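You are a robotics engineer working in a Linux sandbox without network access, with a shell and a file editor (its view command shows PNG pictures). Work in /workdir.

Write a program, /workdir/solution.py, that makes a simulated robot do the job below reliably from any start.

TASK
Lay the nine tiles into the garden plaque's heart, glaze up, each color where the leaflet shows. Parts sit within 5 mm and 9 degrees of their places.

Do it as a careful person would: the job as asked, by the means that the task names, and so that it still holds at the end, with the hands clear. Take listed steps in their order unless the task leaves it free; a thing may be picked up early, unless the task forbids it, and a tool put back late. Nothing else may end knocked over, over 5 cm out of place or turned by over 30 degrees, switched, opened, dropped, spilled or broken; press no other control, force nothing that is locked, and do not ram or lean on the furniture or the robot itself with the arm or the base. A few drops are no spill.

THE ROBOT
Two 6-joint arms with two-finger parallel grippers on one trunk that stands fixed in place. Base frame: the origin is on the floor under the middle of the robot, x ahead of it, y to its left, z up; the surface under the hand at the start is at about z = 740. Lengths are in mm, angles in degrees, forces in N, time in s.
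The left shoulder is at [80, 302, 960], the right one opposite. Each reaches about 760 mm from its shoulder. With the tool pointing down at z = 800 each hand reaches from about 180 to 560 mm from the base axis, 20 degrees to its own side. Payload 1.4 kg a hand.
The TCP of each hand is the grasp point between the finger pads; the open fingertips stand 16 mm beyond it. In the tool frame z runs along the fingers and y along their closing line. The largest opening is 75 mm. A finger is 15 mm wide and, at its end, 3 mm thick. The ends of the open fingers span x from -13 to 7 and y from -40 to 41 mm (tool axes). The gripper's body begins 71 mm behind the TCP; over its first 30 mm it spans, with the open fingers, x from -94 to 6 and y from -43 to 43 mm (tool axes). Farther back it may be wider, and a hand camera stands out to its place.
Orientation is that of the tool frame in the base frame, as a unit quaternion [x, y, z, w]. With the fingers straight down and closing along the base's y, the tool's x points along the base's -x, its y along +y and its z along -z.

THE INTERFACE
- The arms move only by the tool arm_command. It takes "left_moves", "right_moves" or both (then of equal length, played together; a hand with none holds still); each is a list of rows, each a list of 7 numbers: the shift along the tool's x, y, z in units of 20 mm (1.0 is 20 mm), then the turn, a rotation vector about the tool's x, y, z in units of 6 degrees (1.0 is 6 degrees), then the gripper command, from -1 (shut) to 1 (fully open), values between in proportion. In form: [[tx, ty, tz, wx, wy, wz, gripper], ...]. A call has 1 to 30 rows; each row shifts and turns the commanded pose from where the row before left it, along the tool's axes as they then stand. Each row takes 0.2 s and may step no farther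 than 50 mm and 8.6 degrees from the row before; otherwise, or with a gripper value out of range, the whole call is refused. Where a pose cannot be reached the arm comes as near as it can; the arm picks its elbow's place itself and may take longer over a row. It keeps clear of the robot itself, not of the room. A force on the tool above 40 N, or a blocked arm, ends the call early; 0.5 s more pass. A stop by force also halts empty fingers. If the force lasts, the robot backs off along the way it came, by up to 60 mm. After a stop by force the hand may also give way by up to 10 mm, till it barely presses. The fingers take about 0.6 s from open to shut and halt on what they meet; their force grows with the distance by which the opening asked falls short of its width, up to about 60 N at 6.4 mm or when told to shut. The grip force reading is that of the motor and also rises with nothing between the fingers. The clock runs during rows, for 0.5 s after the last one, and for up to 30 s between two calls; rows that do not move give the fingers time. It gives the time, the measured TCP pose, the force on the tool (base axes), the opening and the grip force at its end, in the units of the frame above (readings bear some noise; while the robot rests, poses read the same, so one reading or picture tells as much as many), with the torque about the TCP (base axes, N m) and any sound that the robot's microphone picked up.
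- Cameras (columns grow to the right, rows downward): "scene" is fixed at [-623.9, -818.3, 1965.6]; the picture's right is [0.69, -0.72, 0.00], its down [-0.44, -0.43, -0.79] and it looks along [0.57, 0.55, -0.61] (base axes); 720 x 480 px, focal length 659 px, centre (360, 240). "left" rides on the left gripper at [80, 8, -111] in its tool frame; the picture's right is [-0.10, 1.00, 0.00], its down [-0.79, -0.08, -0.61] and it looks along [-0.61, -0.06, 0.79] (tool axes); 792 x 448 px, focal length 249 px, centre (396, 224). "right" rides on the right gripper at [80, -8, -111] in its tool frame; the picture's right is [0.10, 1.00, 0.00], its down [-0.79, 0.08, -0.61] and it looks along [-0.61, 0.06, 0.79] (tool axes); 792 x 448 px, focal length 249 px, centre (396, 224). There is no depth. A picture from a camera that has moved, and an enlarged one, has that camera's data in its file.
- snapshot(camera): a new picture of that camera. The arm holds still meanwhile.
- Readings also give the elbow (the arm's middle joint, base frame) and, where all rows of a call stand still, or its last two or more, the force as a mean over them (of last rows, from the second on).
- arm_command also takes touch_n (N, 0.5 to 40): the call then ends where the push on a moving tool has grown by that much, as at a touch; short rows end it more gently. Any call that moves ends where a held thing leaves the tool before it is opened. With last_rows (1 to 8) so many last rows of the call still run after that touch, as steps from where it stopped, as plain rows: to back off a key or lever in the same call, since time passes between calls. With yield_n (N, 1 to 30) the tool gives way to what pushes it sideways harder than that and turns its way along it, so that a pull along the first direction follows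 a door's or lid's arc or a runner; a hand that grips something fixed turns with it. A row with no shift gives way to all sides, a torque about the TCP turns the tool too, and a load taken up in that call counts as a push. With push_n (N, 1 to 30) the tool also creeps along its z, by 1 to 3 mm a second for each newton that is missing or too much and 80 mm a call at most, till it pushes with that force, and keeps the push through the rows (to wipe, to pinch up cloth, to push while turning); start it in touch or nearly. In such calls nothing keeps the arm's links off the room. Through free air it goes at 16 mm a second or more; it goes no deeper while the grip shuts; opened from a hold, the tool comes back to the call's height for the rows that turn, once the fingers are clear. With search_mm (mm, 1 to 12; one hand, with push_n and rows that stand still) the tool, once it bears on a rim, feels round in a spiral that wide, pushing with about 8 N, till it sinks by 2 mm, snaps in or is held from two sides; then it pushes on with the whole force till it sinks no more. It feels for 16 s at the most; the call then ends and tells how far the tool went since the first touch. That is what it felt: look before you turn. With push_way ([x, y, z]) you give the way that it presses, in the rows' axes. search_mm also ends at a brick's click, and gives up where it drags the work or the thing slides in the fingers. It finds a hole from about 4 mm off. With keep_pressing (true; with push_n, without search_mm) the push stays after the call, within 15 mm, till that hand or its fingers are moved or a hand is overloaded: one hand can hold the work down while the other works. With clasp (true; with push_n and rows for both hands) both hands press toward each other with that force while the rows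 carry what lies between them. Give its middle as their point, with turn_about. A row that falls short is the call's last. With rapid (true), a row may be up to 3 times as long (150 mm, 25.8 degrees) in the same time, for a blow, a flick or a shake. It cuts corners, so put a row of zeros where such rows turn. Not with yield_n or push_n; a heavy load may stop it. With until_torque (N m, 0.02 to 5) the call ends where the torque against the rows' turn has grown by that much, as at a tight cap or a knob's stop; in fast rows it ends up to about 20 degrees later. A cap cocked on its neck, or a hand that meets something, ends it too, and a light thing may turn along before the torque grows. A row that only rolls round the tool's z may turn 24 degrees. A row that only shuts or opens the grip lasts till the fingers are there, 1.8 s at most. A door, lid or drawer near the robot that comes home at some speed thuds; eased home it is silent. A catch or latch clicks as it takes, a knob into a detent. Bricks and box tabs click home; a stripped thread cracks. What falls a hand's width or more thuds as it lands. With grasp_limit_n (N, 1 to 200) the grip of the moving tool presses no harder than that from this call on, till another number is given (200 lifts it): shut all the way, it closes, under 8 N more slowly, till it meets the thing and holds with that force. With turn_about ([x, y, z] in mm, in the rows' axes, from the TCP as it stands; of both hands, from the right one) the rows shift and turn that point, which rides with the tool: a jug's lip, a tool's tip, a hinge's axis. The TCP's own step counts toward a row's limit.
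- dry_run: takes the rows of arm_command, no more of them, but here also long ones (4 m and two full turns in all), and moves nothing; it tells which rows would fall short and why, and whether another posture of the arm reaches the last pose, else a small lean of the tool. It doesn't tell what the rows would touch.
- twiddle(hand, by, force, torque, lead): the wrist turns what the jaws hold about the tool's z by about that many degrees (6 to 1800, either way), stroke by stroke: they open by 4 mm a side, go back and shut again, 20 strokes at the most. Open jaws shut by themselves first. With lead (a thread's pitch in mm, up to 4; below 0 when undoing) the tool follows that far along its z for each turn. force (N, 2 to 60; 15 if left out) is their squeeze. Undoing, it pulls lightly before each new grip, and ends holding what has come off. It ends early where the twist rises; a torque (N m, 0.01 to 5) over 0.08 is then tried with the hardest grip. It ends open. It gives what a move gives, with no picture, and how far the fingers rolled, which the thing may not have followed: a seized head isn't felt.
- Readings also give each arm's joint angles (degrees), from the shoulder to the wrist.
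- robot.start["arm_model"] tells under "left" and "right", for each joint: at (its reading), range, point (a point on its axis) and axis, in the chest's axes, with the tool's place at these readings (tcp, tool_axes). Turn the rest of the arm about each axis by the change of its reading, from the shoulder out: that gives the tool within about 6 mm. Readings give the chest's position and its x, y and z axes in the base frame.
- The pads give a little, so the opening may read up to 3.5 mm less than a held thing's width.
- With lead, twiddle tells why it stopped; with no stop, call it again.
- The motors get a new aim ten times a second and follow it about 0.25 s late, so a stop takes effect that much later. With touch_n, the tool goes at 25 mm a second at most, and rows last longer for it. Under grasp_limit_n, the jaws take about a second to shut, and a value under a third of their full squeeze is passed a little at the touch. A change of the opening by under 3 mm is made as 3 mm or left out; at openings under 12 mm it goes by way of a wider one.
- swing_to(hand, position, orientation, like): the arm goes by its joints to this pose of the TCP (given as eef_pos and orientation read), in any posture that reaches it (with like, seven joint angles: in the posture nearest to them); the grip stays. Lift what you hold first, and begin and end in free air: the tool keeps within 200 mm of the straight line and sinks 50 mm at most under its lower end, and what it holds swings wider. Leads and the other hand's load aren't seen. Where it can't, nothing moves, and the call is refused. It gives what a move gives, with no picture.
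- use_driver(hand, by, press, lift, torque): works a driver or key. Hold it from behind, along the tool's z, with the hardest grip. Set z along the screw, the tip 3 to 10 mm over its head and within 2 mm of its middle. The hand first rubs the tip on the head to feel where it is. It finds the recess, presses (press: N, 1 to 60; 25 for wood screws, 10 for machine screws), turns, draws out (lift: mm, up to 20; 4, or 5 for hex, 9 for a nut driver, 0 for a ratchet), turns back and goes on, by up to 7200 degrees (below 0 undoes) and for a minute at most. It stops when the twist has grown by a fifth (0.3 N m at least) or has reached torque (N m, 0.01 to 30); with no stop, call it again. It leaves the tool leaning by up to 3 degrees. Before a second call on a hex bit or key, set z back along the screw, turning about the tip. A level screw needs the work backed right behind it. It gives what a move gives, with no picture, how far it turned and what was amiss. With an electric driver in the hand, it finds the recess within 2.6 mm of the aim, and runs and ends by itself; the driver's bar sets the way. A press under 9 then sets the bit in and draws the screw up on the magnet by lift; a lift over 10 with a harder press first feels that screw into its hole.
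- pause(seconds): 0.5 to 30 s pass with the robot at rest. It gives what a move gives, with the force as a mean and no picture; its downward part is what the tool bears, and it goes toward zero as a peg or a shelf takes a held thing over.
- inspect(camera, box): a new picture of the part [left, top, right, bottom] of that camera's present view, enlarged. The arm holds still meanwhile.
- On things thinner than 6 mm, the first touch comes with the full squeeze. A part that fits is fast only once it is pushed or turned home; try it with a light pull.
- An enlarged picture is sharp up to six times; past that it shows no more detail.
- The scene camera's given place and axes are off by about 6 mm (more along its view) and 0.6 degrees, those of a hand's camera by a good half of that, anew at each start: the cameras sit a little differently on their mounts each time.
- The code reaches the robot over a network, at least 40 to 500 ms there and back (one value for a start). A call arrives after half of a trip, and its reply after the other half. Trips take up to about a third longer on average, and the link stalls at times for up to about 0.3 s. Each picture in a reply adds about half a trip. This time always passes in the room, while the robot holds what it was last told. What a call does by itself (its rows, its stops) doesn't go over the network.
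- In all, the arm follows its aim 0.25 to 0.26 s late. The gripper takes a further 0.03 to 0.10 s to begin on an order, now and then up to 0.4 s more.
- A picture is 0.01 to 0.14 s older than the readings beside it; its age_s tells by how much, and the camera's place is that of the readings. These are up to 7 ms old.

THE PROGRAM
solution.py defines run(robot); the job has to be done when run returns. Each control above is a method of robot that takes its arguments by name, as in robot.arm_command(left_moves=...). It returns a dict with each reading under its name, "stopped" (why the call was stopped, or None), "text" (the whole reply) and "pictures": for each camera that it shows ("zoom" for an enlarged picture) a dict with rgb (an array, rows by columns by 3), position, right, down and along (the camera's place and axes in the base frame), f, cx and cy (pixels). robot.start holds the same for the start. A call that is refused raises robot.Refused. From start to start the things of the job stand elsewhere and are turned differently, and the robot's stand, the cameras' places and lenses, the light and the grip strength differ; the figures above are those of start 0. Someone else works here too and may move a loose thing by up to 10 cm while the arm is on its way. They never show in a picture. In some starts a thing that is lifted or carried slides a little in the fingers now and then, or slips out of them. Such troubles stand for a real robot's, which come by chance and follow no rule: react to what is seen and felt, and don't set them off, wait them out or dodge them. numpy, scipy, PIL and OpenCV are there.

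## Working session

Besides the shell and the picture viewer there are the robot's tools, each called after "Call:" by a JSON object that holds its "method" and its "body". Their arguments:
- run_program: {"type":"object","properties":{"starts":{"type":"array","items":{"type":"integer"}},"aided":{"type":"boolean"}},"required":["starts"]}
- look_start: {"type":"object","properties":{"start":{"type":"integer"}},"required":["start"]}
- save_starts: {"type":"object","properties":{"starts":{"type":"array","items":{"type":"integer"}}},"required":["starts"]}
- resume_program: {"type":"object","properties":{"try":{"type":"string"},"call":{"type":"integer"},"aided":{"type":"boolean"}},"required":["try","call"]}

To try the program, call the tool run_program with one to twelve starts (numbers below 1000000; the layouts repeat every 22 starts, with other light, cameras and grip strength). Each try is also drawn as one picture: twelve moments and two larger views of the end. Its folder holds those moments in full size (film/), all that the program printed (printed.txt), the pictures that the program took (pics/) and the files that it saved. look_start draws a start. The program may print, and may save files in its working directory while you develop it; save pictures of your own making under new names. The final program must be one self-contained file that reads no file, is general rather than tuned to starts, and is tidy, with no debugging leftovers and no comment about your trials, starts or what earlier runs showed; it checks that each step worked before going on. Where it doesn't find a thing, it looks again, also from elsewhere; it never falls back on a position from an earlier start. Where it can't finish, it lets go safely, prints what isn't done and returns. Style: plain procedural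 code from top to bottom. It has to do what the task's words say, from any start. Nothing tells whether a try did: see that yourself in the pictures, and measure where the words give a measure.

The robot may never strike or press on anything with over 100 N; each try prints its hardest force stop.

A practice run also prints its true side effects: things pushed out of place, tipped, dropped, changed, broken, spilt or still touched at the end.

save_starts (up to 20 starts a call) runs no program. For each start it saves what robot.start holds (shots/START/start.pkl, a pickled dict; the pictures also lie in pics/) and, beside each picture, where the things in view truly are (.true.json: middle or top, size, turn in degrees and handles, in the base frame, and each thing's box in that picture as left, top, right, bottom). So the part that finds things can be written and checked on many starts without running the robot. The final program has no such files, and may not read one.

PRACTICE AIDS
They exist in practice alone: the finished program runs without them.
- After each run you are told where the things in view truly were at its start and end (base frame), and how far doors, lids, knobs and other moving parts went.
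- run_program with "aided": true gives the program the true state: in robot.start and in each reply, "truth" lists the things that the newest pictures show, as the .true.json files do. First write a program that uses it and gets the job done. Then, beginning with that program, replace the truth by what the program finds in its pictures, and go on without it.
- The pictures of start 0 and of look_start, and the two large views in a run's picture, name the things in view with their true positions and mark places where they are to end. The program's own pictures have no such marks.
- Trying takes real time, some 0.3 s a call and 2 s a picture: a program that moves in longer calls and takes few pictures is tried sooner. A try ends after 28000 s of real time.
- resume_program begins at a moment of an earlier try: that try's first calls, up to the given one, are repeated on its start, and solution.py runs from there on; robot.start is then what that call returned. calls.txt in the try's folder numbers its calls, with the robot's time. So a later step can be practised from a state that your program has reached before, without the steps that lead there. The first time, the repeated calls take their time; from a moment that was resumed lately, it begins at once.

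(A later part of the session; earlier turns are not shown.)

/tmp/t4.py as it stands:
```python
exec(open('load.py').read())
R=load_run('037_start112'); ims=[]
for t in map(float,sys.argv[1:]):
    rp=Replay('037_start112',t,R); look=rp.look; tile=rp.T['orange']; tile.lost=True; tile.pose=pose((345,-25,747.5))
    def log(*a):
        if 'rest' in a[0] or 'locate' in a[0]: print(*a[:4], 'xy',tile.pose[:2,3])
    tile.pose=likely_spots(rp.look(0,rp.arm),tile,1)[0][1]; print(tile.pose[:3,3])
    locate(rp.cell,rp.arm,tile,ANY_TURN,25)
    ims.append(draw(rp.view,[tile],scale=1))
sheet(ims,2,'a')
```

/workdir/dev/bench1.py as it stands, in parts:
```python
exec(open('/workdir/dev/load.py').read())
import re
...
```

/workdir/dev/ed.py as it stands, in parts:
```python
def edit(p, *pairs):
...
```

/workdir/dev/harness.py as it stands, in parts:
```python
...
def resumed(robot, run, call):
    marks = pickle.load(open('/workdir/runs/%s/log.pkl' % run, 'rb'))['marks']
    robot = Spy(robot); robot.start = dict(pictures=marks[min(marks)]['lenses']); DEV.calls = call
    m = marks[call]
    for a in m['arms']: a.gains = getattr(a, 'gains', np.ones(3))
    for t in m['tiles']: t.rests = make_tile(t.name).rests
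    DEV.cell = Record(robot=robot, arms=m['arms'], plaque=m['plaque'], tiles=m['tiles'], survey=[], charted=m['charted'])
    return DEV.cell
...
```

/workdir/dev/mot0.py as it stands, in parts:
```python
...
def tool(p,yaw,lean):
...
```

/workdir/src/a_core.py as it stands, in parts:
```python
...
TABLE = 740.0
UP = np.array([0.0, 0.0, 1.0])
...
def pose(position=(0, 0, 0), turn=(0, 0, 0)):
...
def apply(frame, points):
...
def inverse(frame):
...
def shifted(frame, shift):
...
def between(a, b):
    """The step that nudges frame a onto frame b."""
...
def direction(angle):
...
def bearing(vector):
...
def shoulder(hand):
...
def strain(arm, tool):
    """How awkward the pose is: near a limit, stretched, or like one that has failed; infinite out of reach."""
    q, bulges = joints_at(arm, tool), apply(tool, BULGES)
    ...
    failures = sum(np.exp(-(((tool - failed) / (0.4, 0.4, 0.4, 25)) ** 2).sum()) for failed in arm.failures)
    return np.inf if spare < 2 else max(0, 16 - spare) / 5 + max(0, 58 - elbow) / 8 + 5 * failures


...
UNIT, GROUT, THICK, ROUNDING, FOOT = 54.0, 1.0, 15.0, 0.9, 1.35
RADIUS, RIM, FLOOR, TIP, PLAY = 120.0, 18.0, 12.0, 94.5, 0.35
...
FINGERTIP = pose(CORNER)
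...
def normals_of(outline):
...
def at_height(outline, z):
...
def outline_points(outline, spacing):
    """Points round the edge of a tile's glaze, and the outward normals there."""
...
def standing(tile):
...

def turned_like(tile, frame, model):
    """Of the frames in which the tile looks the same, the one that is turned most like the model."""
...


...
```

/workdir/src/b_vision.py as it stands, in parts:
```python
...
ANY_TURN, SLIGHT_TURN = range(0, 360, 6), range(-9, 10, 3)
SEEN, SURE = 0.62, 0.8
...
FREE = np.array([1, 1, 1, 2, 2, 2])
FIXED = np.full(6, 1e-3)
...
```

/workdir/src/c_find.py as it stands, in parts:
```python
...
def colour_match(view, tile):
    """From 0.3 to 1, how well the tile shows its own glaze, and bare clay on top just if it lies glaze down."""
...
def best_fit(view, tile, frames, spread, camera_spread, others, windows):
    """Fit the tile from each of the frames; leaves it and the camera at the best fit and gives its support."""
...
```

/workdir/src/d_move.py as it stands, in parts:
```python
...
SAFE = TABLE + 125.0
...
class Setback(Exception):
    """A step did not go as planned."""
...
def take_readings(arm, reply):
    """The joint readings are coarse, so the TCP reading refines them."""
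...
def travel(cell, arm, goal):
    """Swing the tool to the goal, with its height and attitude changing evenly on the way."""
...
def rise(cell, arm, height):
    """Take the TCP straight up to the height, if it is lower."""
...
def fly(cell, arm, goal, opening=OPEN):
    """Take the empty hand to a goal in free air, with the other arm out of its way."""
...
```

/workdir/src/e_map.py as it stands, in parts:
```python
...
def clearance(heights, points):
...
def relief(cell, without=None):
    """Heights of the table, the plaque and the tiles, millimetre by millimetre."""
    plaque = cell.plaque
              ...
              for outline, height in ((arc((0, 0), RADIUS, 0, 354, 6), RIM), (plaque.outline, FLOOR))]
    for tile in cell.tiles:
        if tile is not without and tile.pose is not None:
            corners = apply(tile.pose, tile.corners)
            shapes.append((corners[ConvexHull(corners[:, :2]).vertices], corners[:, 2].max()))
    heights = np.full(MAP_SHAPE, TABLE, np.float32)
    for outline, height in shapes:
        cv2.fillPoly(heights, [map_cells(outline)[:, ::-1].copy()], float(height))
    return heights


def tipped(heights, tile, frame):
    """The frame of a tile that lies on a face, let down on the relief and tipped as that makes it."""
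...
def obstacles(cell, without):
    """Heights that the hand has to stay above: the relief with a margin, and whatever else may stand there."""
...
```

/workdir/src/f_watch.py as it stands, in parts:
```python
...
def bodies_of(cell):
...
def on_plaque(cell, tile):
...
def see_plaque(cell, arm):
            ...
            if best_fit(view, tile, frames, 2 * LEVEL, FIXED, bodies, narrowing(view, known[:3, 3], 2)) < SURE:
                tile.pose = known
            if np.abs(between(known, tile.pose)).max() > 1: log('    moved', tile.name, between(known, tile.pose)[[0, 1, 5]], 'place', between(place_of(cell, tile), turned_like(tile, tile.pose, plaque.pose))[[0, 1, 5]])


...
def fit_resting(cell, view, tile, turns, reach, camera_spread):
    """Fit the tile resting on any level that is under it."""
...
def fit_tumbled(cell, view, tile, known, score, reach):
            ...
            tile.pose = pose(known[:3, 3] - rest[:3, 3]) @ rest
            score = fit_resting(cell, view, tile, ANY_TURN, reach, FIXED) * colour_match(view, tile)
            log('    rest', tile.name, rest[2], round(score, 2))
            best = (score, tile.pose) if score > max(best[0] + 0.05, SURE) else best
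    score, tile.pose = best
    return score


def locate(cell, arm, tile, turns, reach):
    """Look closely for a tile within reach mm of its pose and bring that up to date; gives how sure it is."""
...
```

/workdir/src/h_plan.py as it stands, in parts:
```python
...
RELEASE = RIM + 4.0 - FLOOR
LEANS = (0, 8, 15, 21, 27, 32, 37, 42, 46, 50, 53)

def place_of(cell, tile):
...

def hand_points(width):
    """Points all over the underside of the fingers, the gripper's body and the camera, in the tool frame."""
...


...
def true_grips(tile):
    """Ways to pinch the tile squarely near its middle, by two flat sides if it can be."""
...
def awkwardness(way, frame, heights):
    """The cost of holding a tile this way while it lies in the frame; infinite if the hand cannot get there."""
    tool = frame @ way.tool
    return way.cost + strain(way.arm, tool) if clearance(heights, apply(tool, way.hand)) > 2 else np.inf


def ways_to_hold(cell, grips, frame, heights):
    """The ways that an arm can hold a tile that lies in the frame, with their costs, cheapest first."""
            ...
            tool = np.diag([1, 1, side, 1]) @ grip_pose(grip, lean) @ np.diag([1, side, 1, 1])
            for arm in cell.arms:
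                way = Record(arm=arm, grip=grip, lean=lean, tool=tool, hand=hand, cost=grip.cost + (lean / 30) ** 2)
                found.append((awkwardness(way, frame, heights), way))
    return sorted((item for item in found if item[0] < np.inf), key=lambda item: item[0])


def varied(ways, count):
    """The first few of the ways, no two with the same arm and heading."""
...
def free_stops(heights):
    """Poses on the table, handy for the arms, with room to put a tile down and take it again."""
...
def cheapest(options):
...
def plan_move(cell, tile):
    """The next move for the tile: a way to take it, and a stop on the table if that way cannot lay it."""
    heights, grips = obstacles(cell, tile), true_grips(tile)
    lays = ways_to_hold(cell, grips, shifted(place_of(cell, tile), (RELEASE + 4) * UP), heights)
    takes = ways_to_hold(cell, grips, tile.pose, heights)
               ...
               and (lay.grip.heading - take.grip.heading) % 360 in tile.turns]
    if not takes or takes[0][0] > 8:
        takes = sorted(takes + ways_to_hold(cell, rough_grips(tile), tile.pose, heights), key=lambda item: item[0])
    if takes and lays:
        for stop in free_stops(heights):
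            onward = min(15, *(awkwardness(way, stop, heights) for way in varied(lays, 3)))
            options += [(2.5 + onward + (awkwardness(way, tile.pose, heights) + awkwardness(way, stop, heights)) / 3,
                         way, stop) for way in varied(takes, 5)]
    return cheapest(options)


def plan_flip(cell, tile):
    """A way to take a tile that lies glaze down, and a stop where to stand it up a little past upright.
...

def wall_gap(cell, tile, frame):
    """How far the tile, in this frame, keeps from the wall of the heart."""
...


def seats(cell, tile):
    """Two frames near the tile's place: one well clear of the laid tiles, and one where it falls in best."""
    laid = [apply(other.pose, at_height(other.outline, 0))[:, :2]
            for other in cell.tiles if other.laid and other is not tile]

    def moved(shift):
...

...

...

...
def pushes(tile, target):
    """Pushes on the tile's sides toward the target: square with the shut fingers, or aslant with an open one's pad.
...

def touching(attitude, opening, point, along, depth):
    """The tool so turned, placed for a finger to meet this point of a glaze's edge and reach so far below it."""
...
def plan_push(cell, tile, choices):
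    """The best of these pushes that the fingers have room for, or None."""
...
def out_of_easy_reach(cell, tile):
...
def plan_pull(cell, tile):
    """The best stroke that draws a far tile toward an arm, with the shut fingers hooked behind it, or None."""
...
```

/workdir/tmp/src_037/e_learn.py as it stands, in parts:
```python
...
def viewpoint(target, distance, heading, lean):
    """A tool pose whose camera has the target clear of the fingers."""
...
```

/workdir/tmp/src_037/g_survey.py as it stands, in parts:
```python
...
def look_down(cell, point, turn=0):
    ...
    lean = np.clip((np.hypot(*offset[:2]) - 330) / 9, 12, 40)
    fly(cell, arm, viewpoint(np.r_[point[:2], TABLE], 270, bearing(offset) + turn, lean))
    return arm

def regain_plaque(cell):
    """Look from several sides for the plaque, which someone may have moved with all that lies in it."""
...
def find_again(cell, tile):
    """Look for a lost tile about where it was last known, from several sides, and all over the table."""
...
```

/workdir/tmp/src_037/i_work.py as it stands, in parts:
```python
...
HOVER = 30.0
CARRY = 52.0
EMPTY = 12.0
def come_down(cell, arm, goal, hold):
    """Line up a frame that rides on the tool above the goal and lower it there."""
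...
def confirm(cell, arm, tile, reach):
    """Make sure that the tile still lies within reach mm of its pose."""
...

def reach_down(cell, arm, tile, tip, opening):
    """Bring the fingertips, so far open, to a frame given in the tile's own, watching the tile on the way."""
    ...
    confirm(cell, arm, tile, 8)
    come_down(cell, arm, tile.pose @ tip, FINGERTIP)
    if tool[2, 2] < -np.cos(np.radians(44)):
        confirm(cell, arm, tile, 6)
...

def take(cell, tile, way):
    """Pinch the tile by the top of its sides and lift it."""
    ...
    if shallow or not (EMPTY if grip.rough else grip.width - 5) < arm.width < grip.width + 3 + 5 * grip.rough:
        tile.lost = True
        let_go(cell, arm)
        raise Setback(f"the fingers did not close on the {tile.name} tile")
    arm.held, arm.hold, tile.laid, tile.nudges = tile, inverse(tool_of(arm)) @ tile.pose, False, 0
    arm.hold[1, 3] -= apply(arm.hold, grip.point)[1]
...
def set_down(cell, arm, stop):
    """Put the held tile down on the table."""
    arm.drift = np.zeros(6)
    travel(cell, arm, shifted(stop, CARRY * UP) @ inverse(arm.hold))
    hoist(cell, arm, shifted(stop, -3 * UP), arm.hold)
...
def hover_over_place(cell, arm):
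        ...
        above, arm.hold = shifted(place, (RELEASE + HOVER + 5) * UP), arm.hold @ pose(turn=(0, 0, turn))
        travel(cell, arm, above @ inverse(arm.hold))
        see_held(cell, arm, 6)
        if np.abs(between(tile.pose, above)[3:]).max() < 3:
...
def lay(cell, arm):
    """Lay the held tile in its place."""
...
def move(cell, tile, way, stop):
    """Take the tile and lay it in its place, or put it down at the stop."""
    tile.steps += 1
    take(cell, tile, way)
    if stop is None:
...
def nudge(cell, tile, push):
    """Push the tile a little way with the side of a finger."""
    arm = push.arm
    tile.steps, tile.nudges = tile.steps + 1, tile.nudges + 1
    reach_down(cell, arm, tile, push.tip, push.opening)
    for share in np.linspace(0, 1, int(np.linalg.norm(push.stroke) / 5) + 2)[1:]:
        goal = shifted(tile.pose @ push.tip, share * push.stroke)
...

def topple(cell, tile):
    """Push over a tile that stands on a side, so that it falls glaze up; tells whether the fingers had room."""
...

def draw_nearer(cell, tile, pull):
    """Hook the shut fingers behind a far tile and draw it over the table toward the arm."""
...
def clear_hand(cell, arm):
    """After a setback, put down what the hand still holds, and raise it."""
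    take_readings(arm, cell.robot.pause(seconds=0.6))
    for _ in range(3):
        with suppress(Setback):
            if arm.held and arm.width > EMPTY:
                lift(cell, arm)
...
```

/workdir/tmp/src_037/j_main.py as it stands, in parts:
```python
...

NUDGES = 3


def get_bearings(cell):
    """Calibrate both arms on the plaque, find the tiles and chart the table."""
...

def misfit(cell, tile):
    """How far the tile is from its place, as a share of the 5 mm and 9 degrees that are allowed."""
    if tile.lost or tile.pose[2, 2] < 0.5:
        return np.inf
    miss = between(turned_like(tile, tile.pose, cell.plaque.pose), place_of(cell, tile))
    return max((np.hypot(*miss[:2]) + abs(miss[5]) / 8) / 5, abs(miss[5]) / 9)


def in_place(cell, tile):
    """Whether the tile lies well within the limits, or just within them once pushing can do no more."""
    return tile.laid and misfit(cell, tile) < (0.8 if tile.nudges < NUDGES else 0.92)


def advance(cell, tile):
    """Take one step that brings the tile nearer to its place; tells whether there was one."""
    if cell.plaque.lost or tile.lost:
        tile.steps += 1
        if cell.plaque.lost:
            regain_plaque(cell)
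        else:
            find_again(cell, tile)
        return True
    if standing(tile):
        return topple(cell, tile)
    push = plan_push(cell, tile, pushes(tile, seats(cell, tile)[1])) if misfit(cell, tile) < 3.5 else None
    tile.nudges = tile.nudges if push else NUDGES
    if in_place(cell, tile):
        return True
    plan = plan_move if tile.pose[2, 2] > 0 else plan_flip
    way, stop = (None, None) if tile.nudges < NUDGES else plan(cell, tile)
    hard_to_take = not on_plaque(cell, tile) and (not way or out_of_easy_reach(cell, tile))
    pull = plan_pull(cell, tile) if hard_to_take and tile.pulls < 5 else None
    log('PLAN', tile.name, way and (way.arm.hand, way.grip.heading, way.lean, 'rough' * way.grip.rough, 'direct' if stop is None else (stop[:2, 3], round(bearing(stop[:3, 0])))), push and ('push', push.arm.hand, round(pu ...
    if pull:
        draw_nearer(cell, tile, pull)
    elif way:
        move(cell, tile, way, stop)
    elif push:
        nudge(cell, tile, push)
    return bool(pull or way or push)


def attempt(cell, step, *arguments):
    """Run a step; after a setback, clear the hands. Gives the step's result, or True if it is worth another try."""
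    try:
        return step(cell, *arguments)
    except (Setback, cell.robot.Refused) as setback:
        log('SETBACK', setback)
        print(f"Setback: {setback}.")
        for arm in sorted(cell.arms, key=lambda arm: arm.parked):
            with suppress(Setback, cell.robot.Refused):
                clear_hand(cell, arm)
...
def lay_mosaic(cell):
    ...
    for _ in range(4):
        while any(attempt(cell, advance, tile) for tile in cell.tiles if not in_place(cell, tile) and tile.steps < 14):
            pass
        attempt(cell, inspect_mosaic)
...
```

View /workdir/tmp/a.png

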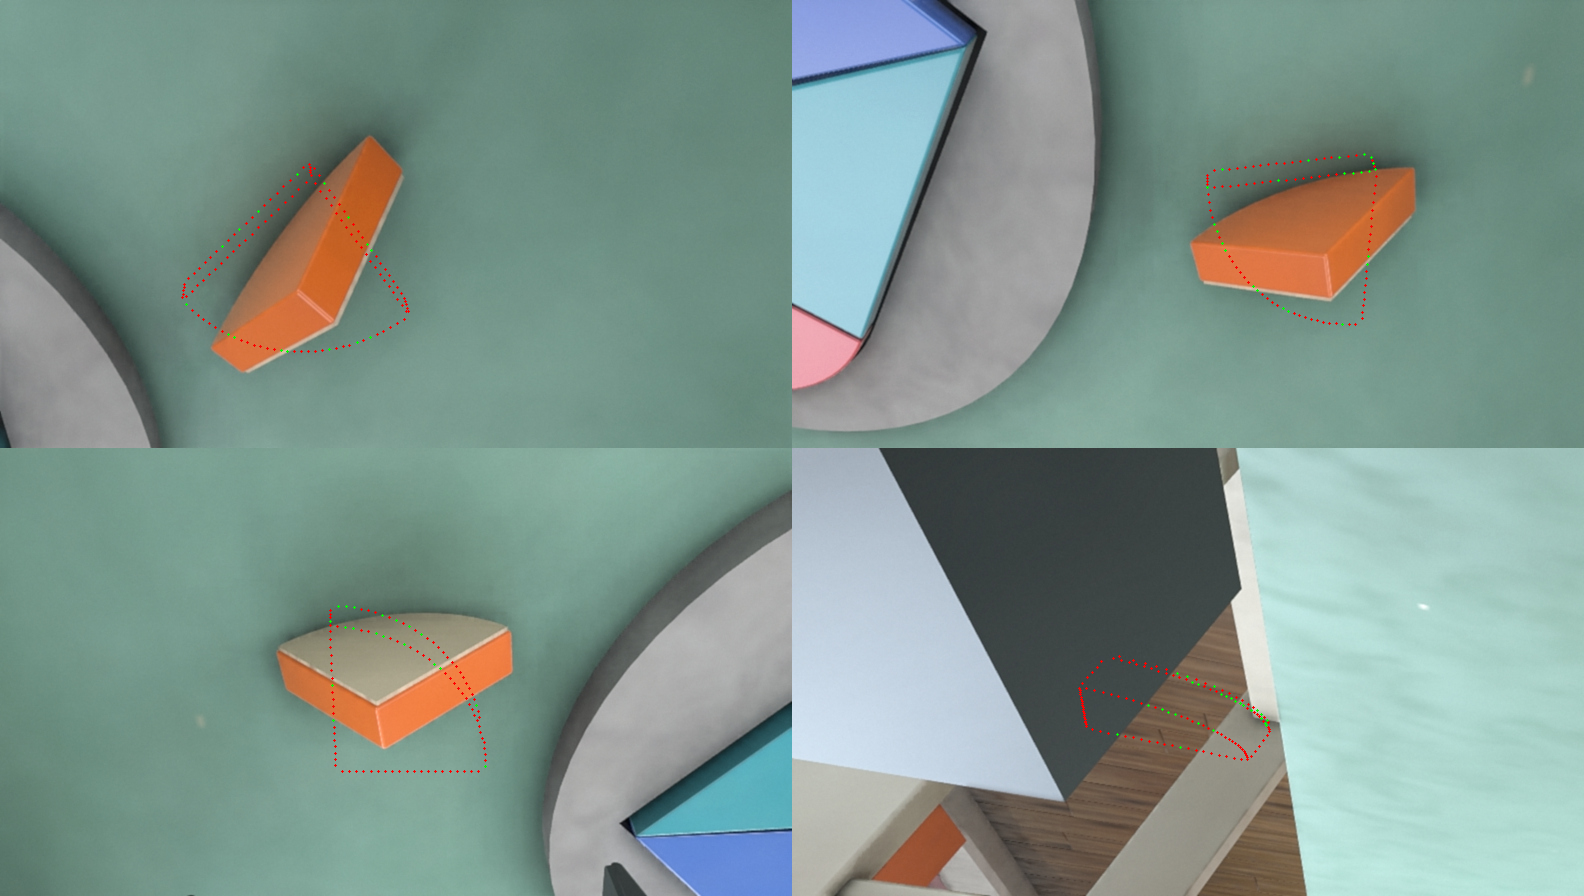

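```bash
cd /workdir; cat > /tmp/e4.py <<'E'
import sys; sys.path.insert(0,'/workdir/dev')
from ed import edit
edit('src/a_core.py',
 ('''    return np.inf if spare < 2 else max(0, 16''','''    return np.inf if spare < 2 or failures > 2.2 else max(0, 16'''),
 ('''def turned_like(tile, frame, model):''','''def footprint(tile, frame):
    corners = apply(frame, tile.corners)[:, :2]
    return corners[ConvexHull(corners).vertices]


def turned_like(tile, frame, model):'''))
edit('src/e_map.py',
 (('''    for tile in cell.tiles:
        if tile is not without''','    heights = np.full'),'''    shapes += [(footprint(tile, tile.pose), apply(tile.pose, tile.corners)[:, 2].max())
               for tile in cell.tiles if tile is not without and tile.pose is not None]
'''),
 ('''    for outline, height in shapes:
''','''    for outline, height in shapes[:2] + sorted(shapes[2:], key=lambda shape: shape[1]):
'''))
edit('src/f_watch.py',
 ('''            score = fit_resting(cell, view, tile, ANY_TURN, reach, FIXED) * colour_match(view, tile)
''','''            score = fit_resting(cell, view, tile, ANY_TURN, reach, FIXED)
            if standing(tile):
                score = best_fit(view, tile, [tile.pose], 2 * FREE, FIXED, bodies_of(cell), (12, 8, 5, 3, 2))
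            score *= colour_match(view, tile)
'''))
edit('src/g_survey.py',
 ('''    fly(cell, arm, viewpoint(np.r_[point[:2], TABLE], 270, bearing(offset) + turn, lean))
''','''    views = [viewpoint(np.r_[point[:2], TABLE], 270, bearing(offset) + turn + more, lean) for more in (0, 20, -20, 40, -40)]
    arm.goal = min(views, key=lambda view: max(4, strain(arm, view)))
    fly(cell, arm, arm.goal)
'''),
 ('''        tile.pose = known
    raise Setback(f"the {tile.name} tile is nowhere''','''        tile.pose = known
    tile.steps += 4
    raise Setback(f"the {tile.name} tile is nowhere'''))
edit('src/h_plan.py',
 ('''LEANS = (0, 8''','''NUDGES = 3
LEANS = (0, 8'''),
 ('''def hand_points(width):''','''def misfit(cell, tile):
    """How far the tile is from its place, as a share of the 5 mm and 9 degrees that are allowed."""
    if tile.lost or tile.pose[2, 2] < 0.5:
        return np.inf
    miss = between(turned_like(tile, tile.pose, cell.plaque.pose), place_of(cell, tile))
    return max((np.hypot(*miss[:2]) + abs(miss[5]) / 8) / 5, abs(miss[5]) / 9)


def in_place(cell, tile):
    """Whether the tile lies well within the limits, or just within them once pushing can do no more."""
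    return tile.laid and misfit(cell, tile) < (0.8 if tile.nudges < NUDGES else 0.92)


def gap(a, b):
    """How far two convex outlines are apart; below zero, how deep they overlap."""
    return max(((q[None] - p[:, None]) * normals_of(p)[:, None]).sum(2).min(1).max() for p, q in ((a, b), (b, a)))


def strays_at(cell, tile, frame):
    """The other tiles that are out of their places and, seen from above, overlap this one in the frame."""
    return [other for other in cell.tiles if other is not tile and not other.lost and not in_place(cell, other)
            and gap(footprint(tile, frame), footprint(other, other.pose)) < -3]


def hand_points(width):'''),
 ('apply(tool, way.hand)) > 2 else np.inf','apply(tool, way.hand)) > 1.5 else np.inf'),
 (('''    lays = ways_to_hold(cell, grips, shifted(place_of''','''    if not takes or takes[0][0] > 8'''),
  '''    free = not strays_at(cell, tile, place_of(cell, tile))
    lays = ways_to_hold(cell, grips, shifted(place_of(cell, tile), (RELEASE + 4) * UP), heights) if free else []
    takes = ways_to_hold(cell, grips, tile.pose, heights)
    options = [(laying + taking / 2, take, None) for taking, take in takes for laying, lay in lays
               if lay.arm is take.arm and lay.lean == take.lean
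               and (lay.grip.heading - take.grip.heading) % 360 in tile.turns]
'''),
 ('''    if takes and lays:
        for stop in free_stops(heights):
            onward = min(15, *(awkwardness(way, stop, heights) for way in varied(lays, 3)))''','''    if takes and (lays or on_plaque(cell, tile)):
        for stop in free_stops(heights):
            onward = min([15] + [awkwardness(way, stop, heights) for way in varied(lays, 3)])'''),
 (('''    return cheapest(options)


def gap(a, b):''','def wall_gap'),'''    return cheapest(options)


'''),
 ('''    laid = [apply(other.pose, at_height(other.outline, 0))[:, :2]
            for other in cell.tiles if other.laid and other is not tile]
''','''    laid = [footprint(other, other.pose) for other in cell.tiles if other.laid and other is not tile]
'''),
 ('''def touching(attitude''','''def shoves(cell, tile):
    """Pushes toward the tile's middle, the better if they leave it where it is easy to take; given as by pushes."""
    heights, solid, grips, side = obstacles(cell, tile), relief(cell, tile), true_grips(tile), np.sign(tile.pose[2, 2])
    points, normals = outline_points(tile.outline, 9)
    for point, normal in zip(apply(tile.pose, points * (1, 1, side)), normals @ tile.pose[:3, :3].T):
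        normal, along = direction(bearing(normal)), direction(bearing(tile.pose[:3, 3] - point))
        frame, reached = tipped(solid, tile, tile.pose), []
        for length in range(5, 51, 5) if normal @ along < -0.9 else ():
            height, frame = frame[2, 3], tipped(solid, tile, shifted(frame, 5 * along))
            if frame[2, 3] > height + 0.7 or clearance(heights, apply(frame, tile.corners)) < -RIM - 1:
                break
            if length % 10 == 0:
                ease = min([16] + [cost for cost, _ in ways_to_hold(cell, grips, frame, heights)])
                reached.append((ease / 8 + length / 100 + 2 * (1 + normal @ along), length))
        if reached:
            yield min(reached)[0], point, normal, (min(reached)[1] + 3) * along, 0


def topples(tile):
    """Pushes at the top of a standing tile, the better the one that makes it fall glaze up; given as by pushes."""
    for side in 1, -1:
        face, normal = apply(tile.pose, at_height(tile.outline, side * THICK / 2)), side * tile.pose[:3, 2]
        top, normal = face[face[:, 2] > face[:, 2].max() - 3].mean(0), direction(bearing(normal))
        yield 1 - side, top, normal, -26 * normal, 0


def touching(attitude'''))
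edit('src/i_work.py',
 (('def reach_down(','    come_down(cell, arm, tile.pose @ tip'),'''def reach_down(cell, arm, tile, tip, opening, slack=np.inf):
    """Bring the fingertips, so far open, to a frame given in the tile's own, unless that has moved by more than slack."""
    planned, arm.goal = tile.pose, tile.pose @ tip @ inverse(FINGERTIP)
    fly(cell, arm, shifted(arm.goal, (SAFE - arm.goal[2, 3]) * UP), opening)
    confirm(cell, arm, tile, 15)
    travel(cell, arm, shifted(tile.pose @ tip @ inverse(FINGERTIP), HOVER * UP))
    confirm(cell, arm, tile, 8)
    if np.abs(between(planned, tile.pose)).max() > slack:
        raise Setback(f"the {tile.name} tile is not where it was seen")
'''),
 ('''    if tool[2, 2] < -np.cos(np.radians(44)):''','''    if arm.goal[2, 2] < -np.cos(np.radians(44)):'''),
 ('''    arm.drift = np.zeros(6)
    travel(cell, arm, shifted(stop, CARRY * UP) @ inverse(arm.hold))''','''    arm.drift, arm.goal = np.zeros(6), stop @ inverse(arm.hold)
    travel(cell, arm, shifted(arm.goal, CARRY * UP))'''),
 ('''        travel(cell, arm, above @ inverse(arm.hold))
''','''        arm.goal = shifted(place, RELEASE * UP) @ inverse(arm.hold)
        travel(cell, arm, above @ inverse(arm.hold))
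'''),
 ('''    tile.steps, tile.nudges = tile.steps + 1, tile.nudges + 1
    reach_down(cell, arm, tile, push.tip, push.opening)
''','''    reach_down(cell, arm, tile, push.tip, push.opening, 1.5 + 0.3 * np.linalg.norm(push.stroke))
    tile.nudges += 1
'''),
 ('''    tile.steps += 1
    take(cell, tile, way)''','''    take(cell, tile, way)'''),
 ('''    tile.lost = True
    rise(cell, arm, SAFE)
    tile.lost = locate(cell, arm, tile, range(-30, 31, 5), 15) < SEEN
''','''    tile.pose, tile.lost = shifted(tile.pose, 0.5 * push.stroke), True
    rise(cell, arm, SAFE)
    tile.lost = locate(cell, arm, tile, range(-30, 31, 5), 15) < SURE
'''),
 (('def topple(cell, tile):','def draw_nearer'),''),
 ('''    take_readings(arm, cell.robot.pause(seconds=0.6))
''','''    take_readings(arm, cell.robot.pause(seconds=0.6))
    if arm.goal is not None and not (arm.held and arm.width < EMPTY):
        arm.failures.append(arm.goal)
'''),
 ('''    """After a setback, put down what the hand still holds, and raise it."""''','''    """After a setback, note the pose that failed unless the tile just slipped, put down what is held, and rise."""'''))
edit('src/j_main.py',
 ('''NUDGES = 3


''',''),
 (('def misfit(cell, tile):','def attempt'),'''def advance(cell, tile):
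    """Take one step that brings the tile nearer to its place; tells whether there was one."""
    tile.steps += 1
    if cell.plaque.lost:
        regain_plaque(cell)
        return True
    if tile.lost:
        find_again(cell, tile)
        return True
    way = stop = push = pull = None
    if standing(tile):
        push = plan_push(cell, tile, topples(tile))
    elif not any(other.pose[2, 3] > tile.pose[2, 3] for other in strays_at(cell, tile, tile.pose)):
        free = not strays_at(cell, tile, place_of(cell, tile))
        if free and misfit(cell, tile) < 3.5:
            push = plan_push(cell, tile, pushes(tile, seats(cell, tile)[1]))
        tile.nudges = tile.nudges if push else NUDGES
        if in_place(cell, tile):
            return True
        if tile.nudges >= NUDGES:
            way, stop = plan_move(cell, tile) if tile.pose[2, 2] > 0 else plan_flip(cell, tile)
        if free and not on_plaque(cell, tile) and tile.pulls < 5 and (not way or out_of_easy_reach(cell, tile)):
            pull = plan_pull(cell, tile)
        if not (pull or way or push) and (free or on_plaque(cell, tile)):
            push = plan_push(cell, tile, shoves(cell, tile))
    log('PLAN', tile.name, 'standing' * standing(tile), way and (way.arm.hand, way.grip.heading, way.lean, 'rough' * way.grip.rough, 'direct' if stop is None else (stop[:2, 3].round(), round(bearing(stop[:3, 0])))), push and ('push', push.arm.hand, round(push.cost, 1), push.opening, push.stroke[:2].round(), 'z %.1f' % (tile.pose @ push.tip)[2, 3], 'lean %.0f' % np.degrees(np.arccos(-(tile.pose @ push.tip)[2, 2]))), pull and ('pull d %d' % np.hypot(*(tile.pose[:3, 3] - shoulder(pull.arm.hand))[:2])))
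    if pull:
        draw_nearer(cell, tile, pull)
    elif way:
        move(cell, tile, way, stop)
    elif push:
        nudge(cell, tile, push)
    else:
        tile.steps -= 1
    return bool(pull or way or push)


'''),
 ('''    try:
        return step(cell''','''    for arm in cell.arms:
        arm.goal = None
    try:
        return step(cell'''),
 ('''        while any(attempt(cell, advance, tile) for tile in cell.tiles if not in_place(cell, tile) and tile.steps < 14):
''','''        for tile in cell.tiles:
            tile.steps = 0
        while any(attempt(cell, advance, tile) for tile in cell.tiles if not in_place(cell, tile) and tile.steps < 10):
'''))
E
python3 /tmp/e4.py; sed -i "s/'standing' \* standing(tile)/'standing' * bool(standing(tile))/" src/j_main.py; sed -i "s/for t in m\['tiles'\]: t.rests = make_tile(t.name).rests/for a in m['arms']: a.goal, a.failures = None, []\n    for t in m['tiles']: t.rests, t.brim = make_tile(t.name).rests, make_tile(t.name).brim/" dev/harness.py; dev/build.sh x0; cd dev; python3 /tmp/t4.py 1717.4 1737.1 1823.4 | grep locate | cut -c1-100; ls
```

```text
  locate orange 0.98 [ -5.76  -5.54  14.68  37.33  98.38 -89.14] xy [344.24 -17.54]
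  locate orange 0.99 [ -0.46  -6.46  12.44  37.49  98.28 -89.18] xy [345.54 -18.46]
  locate orange 0.4 [-1.14 10.6  -0.    0.   -0.   54.16] xy [344.86 -29.4 ]
bench1.py
build.sh
cal0.py
cal1.py
cal2.py
cal3.py
col0.py
core.py
ds_col.py
ds_held.py
ed.py
harness.py
kin0.py
kin1.py
lib0.py
load.py
mot0.py
plot.py
rel.py
seg.sh
st1.py
sum.sh
t1.py
t10.py
t11.py
t12.py
t13.py
t14.py
t15.py
t16.py
t17.py
t18.py
t19.py
t2.py
t20.py
t21.py
t22.py
t23.py
t24.py
t25.py
t26.py
t27.py
t28.py
t29.py
t3.py
t30.py
t31.py
t32.py
t33.py
t34.py
t35.py
t36.py
t37.py
t38.py
t39.py
t4.py
t40.py
t41.py
t5.py
t6.py
t7.py
t8.py
t9.py
vis.py
x0.py
x1.py
x10.py
x11.py
x12.py
x13.py
x14.py
x15.py
x16.py
x17.py
x18.py
x19.py
x2.py
x3.py
x4.py
x5.py
x6.py
x7.py
x8.py
x9.py
```

```bash
cd /workdir; ls; ls src dev; wc -l src/*; cat dev/build.sh
```

```text
__pycache__
dev
pics
runs
shots
solution.py
src
start0
tmp
dev:
bench1.py
build.sh
cal0.py
cal1.py
cal2.py
cal3.py
col0.py
core.py
ds_col.py
ds_held.py
ed.py
harness.py
kin0.py
kin1.py
lib0.py
load.py
mot0.py
plot.py
rel.py
seg.sh
st1.py
sum.sh
t1.py
t10.py
t11.py
t12.py
t13.py
t14.py
t15.py
t16.py
t17.py
t18.py
t19.py
t2.py
t20.py
t21.py
t22.py
t23.py
t24.py
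t25.py
t26.py
t27.py
t28.py
t29.py
t3.py
t30.py
t31.py
t32.py
t33.py
t34.py
t35.py
t36.py
t37.py
t38.py
t39.py
t4.py
t40.py
t41.py
t5.py
t6.py
t7.py
t8.py
t9.py
vis.py
x0.py
x1.py
x10.py
x11.py
x12.py
x13.py
x14.py
x15.py
x16.py
x17.py
x18.py
x19.py
x2.py
x3.py
x4.py
x5.py
x6.py
x7.py
x8.py
x9.py

src:
a_core.py
b_vision.py
c_find.py
d_move.py
e_learn.py
e_map.py
f_watch.py
g_survey.py
h_plan.py
i_work.py
j_main.py
  293 src/a_core.py
  221 src/b_vision.py
  118 src/c_find.py
  187 src/d_move.py
   97 src/e_learn.py
   73 src/e_map.py
  146 src/f_watch.py
  102 src/g_survey.py
  312 src/h_plan.py
  207 src/i_work.py
  111 src/j_main.py
 1867 total
#!/bin/bash
cd /workdir && cat src/[a-w]_*.py dev/harness.py dev/$1.py > solution.py && python3 -m py_compile solution.py
```

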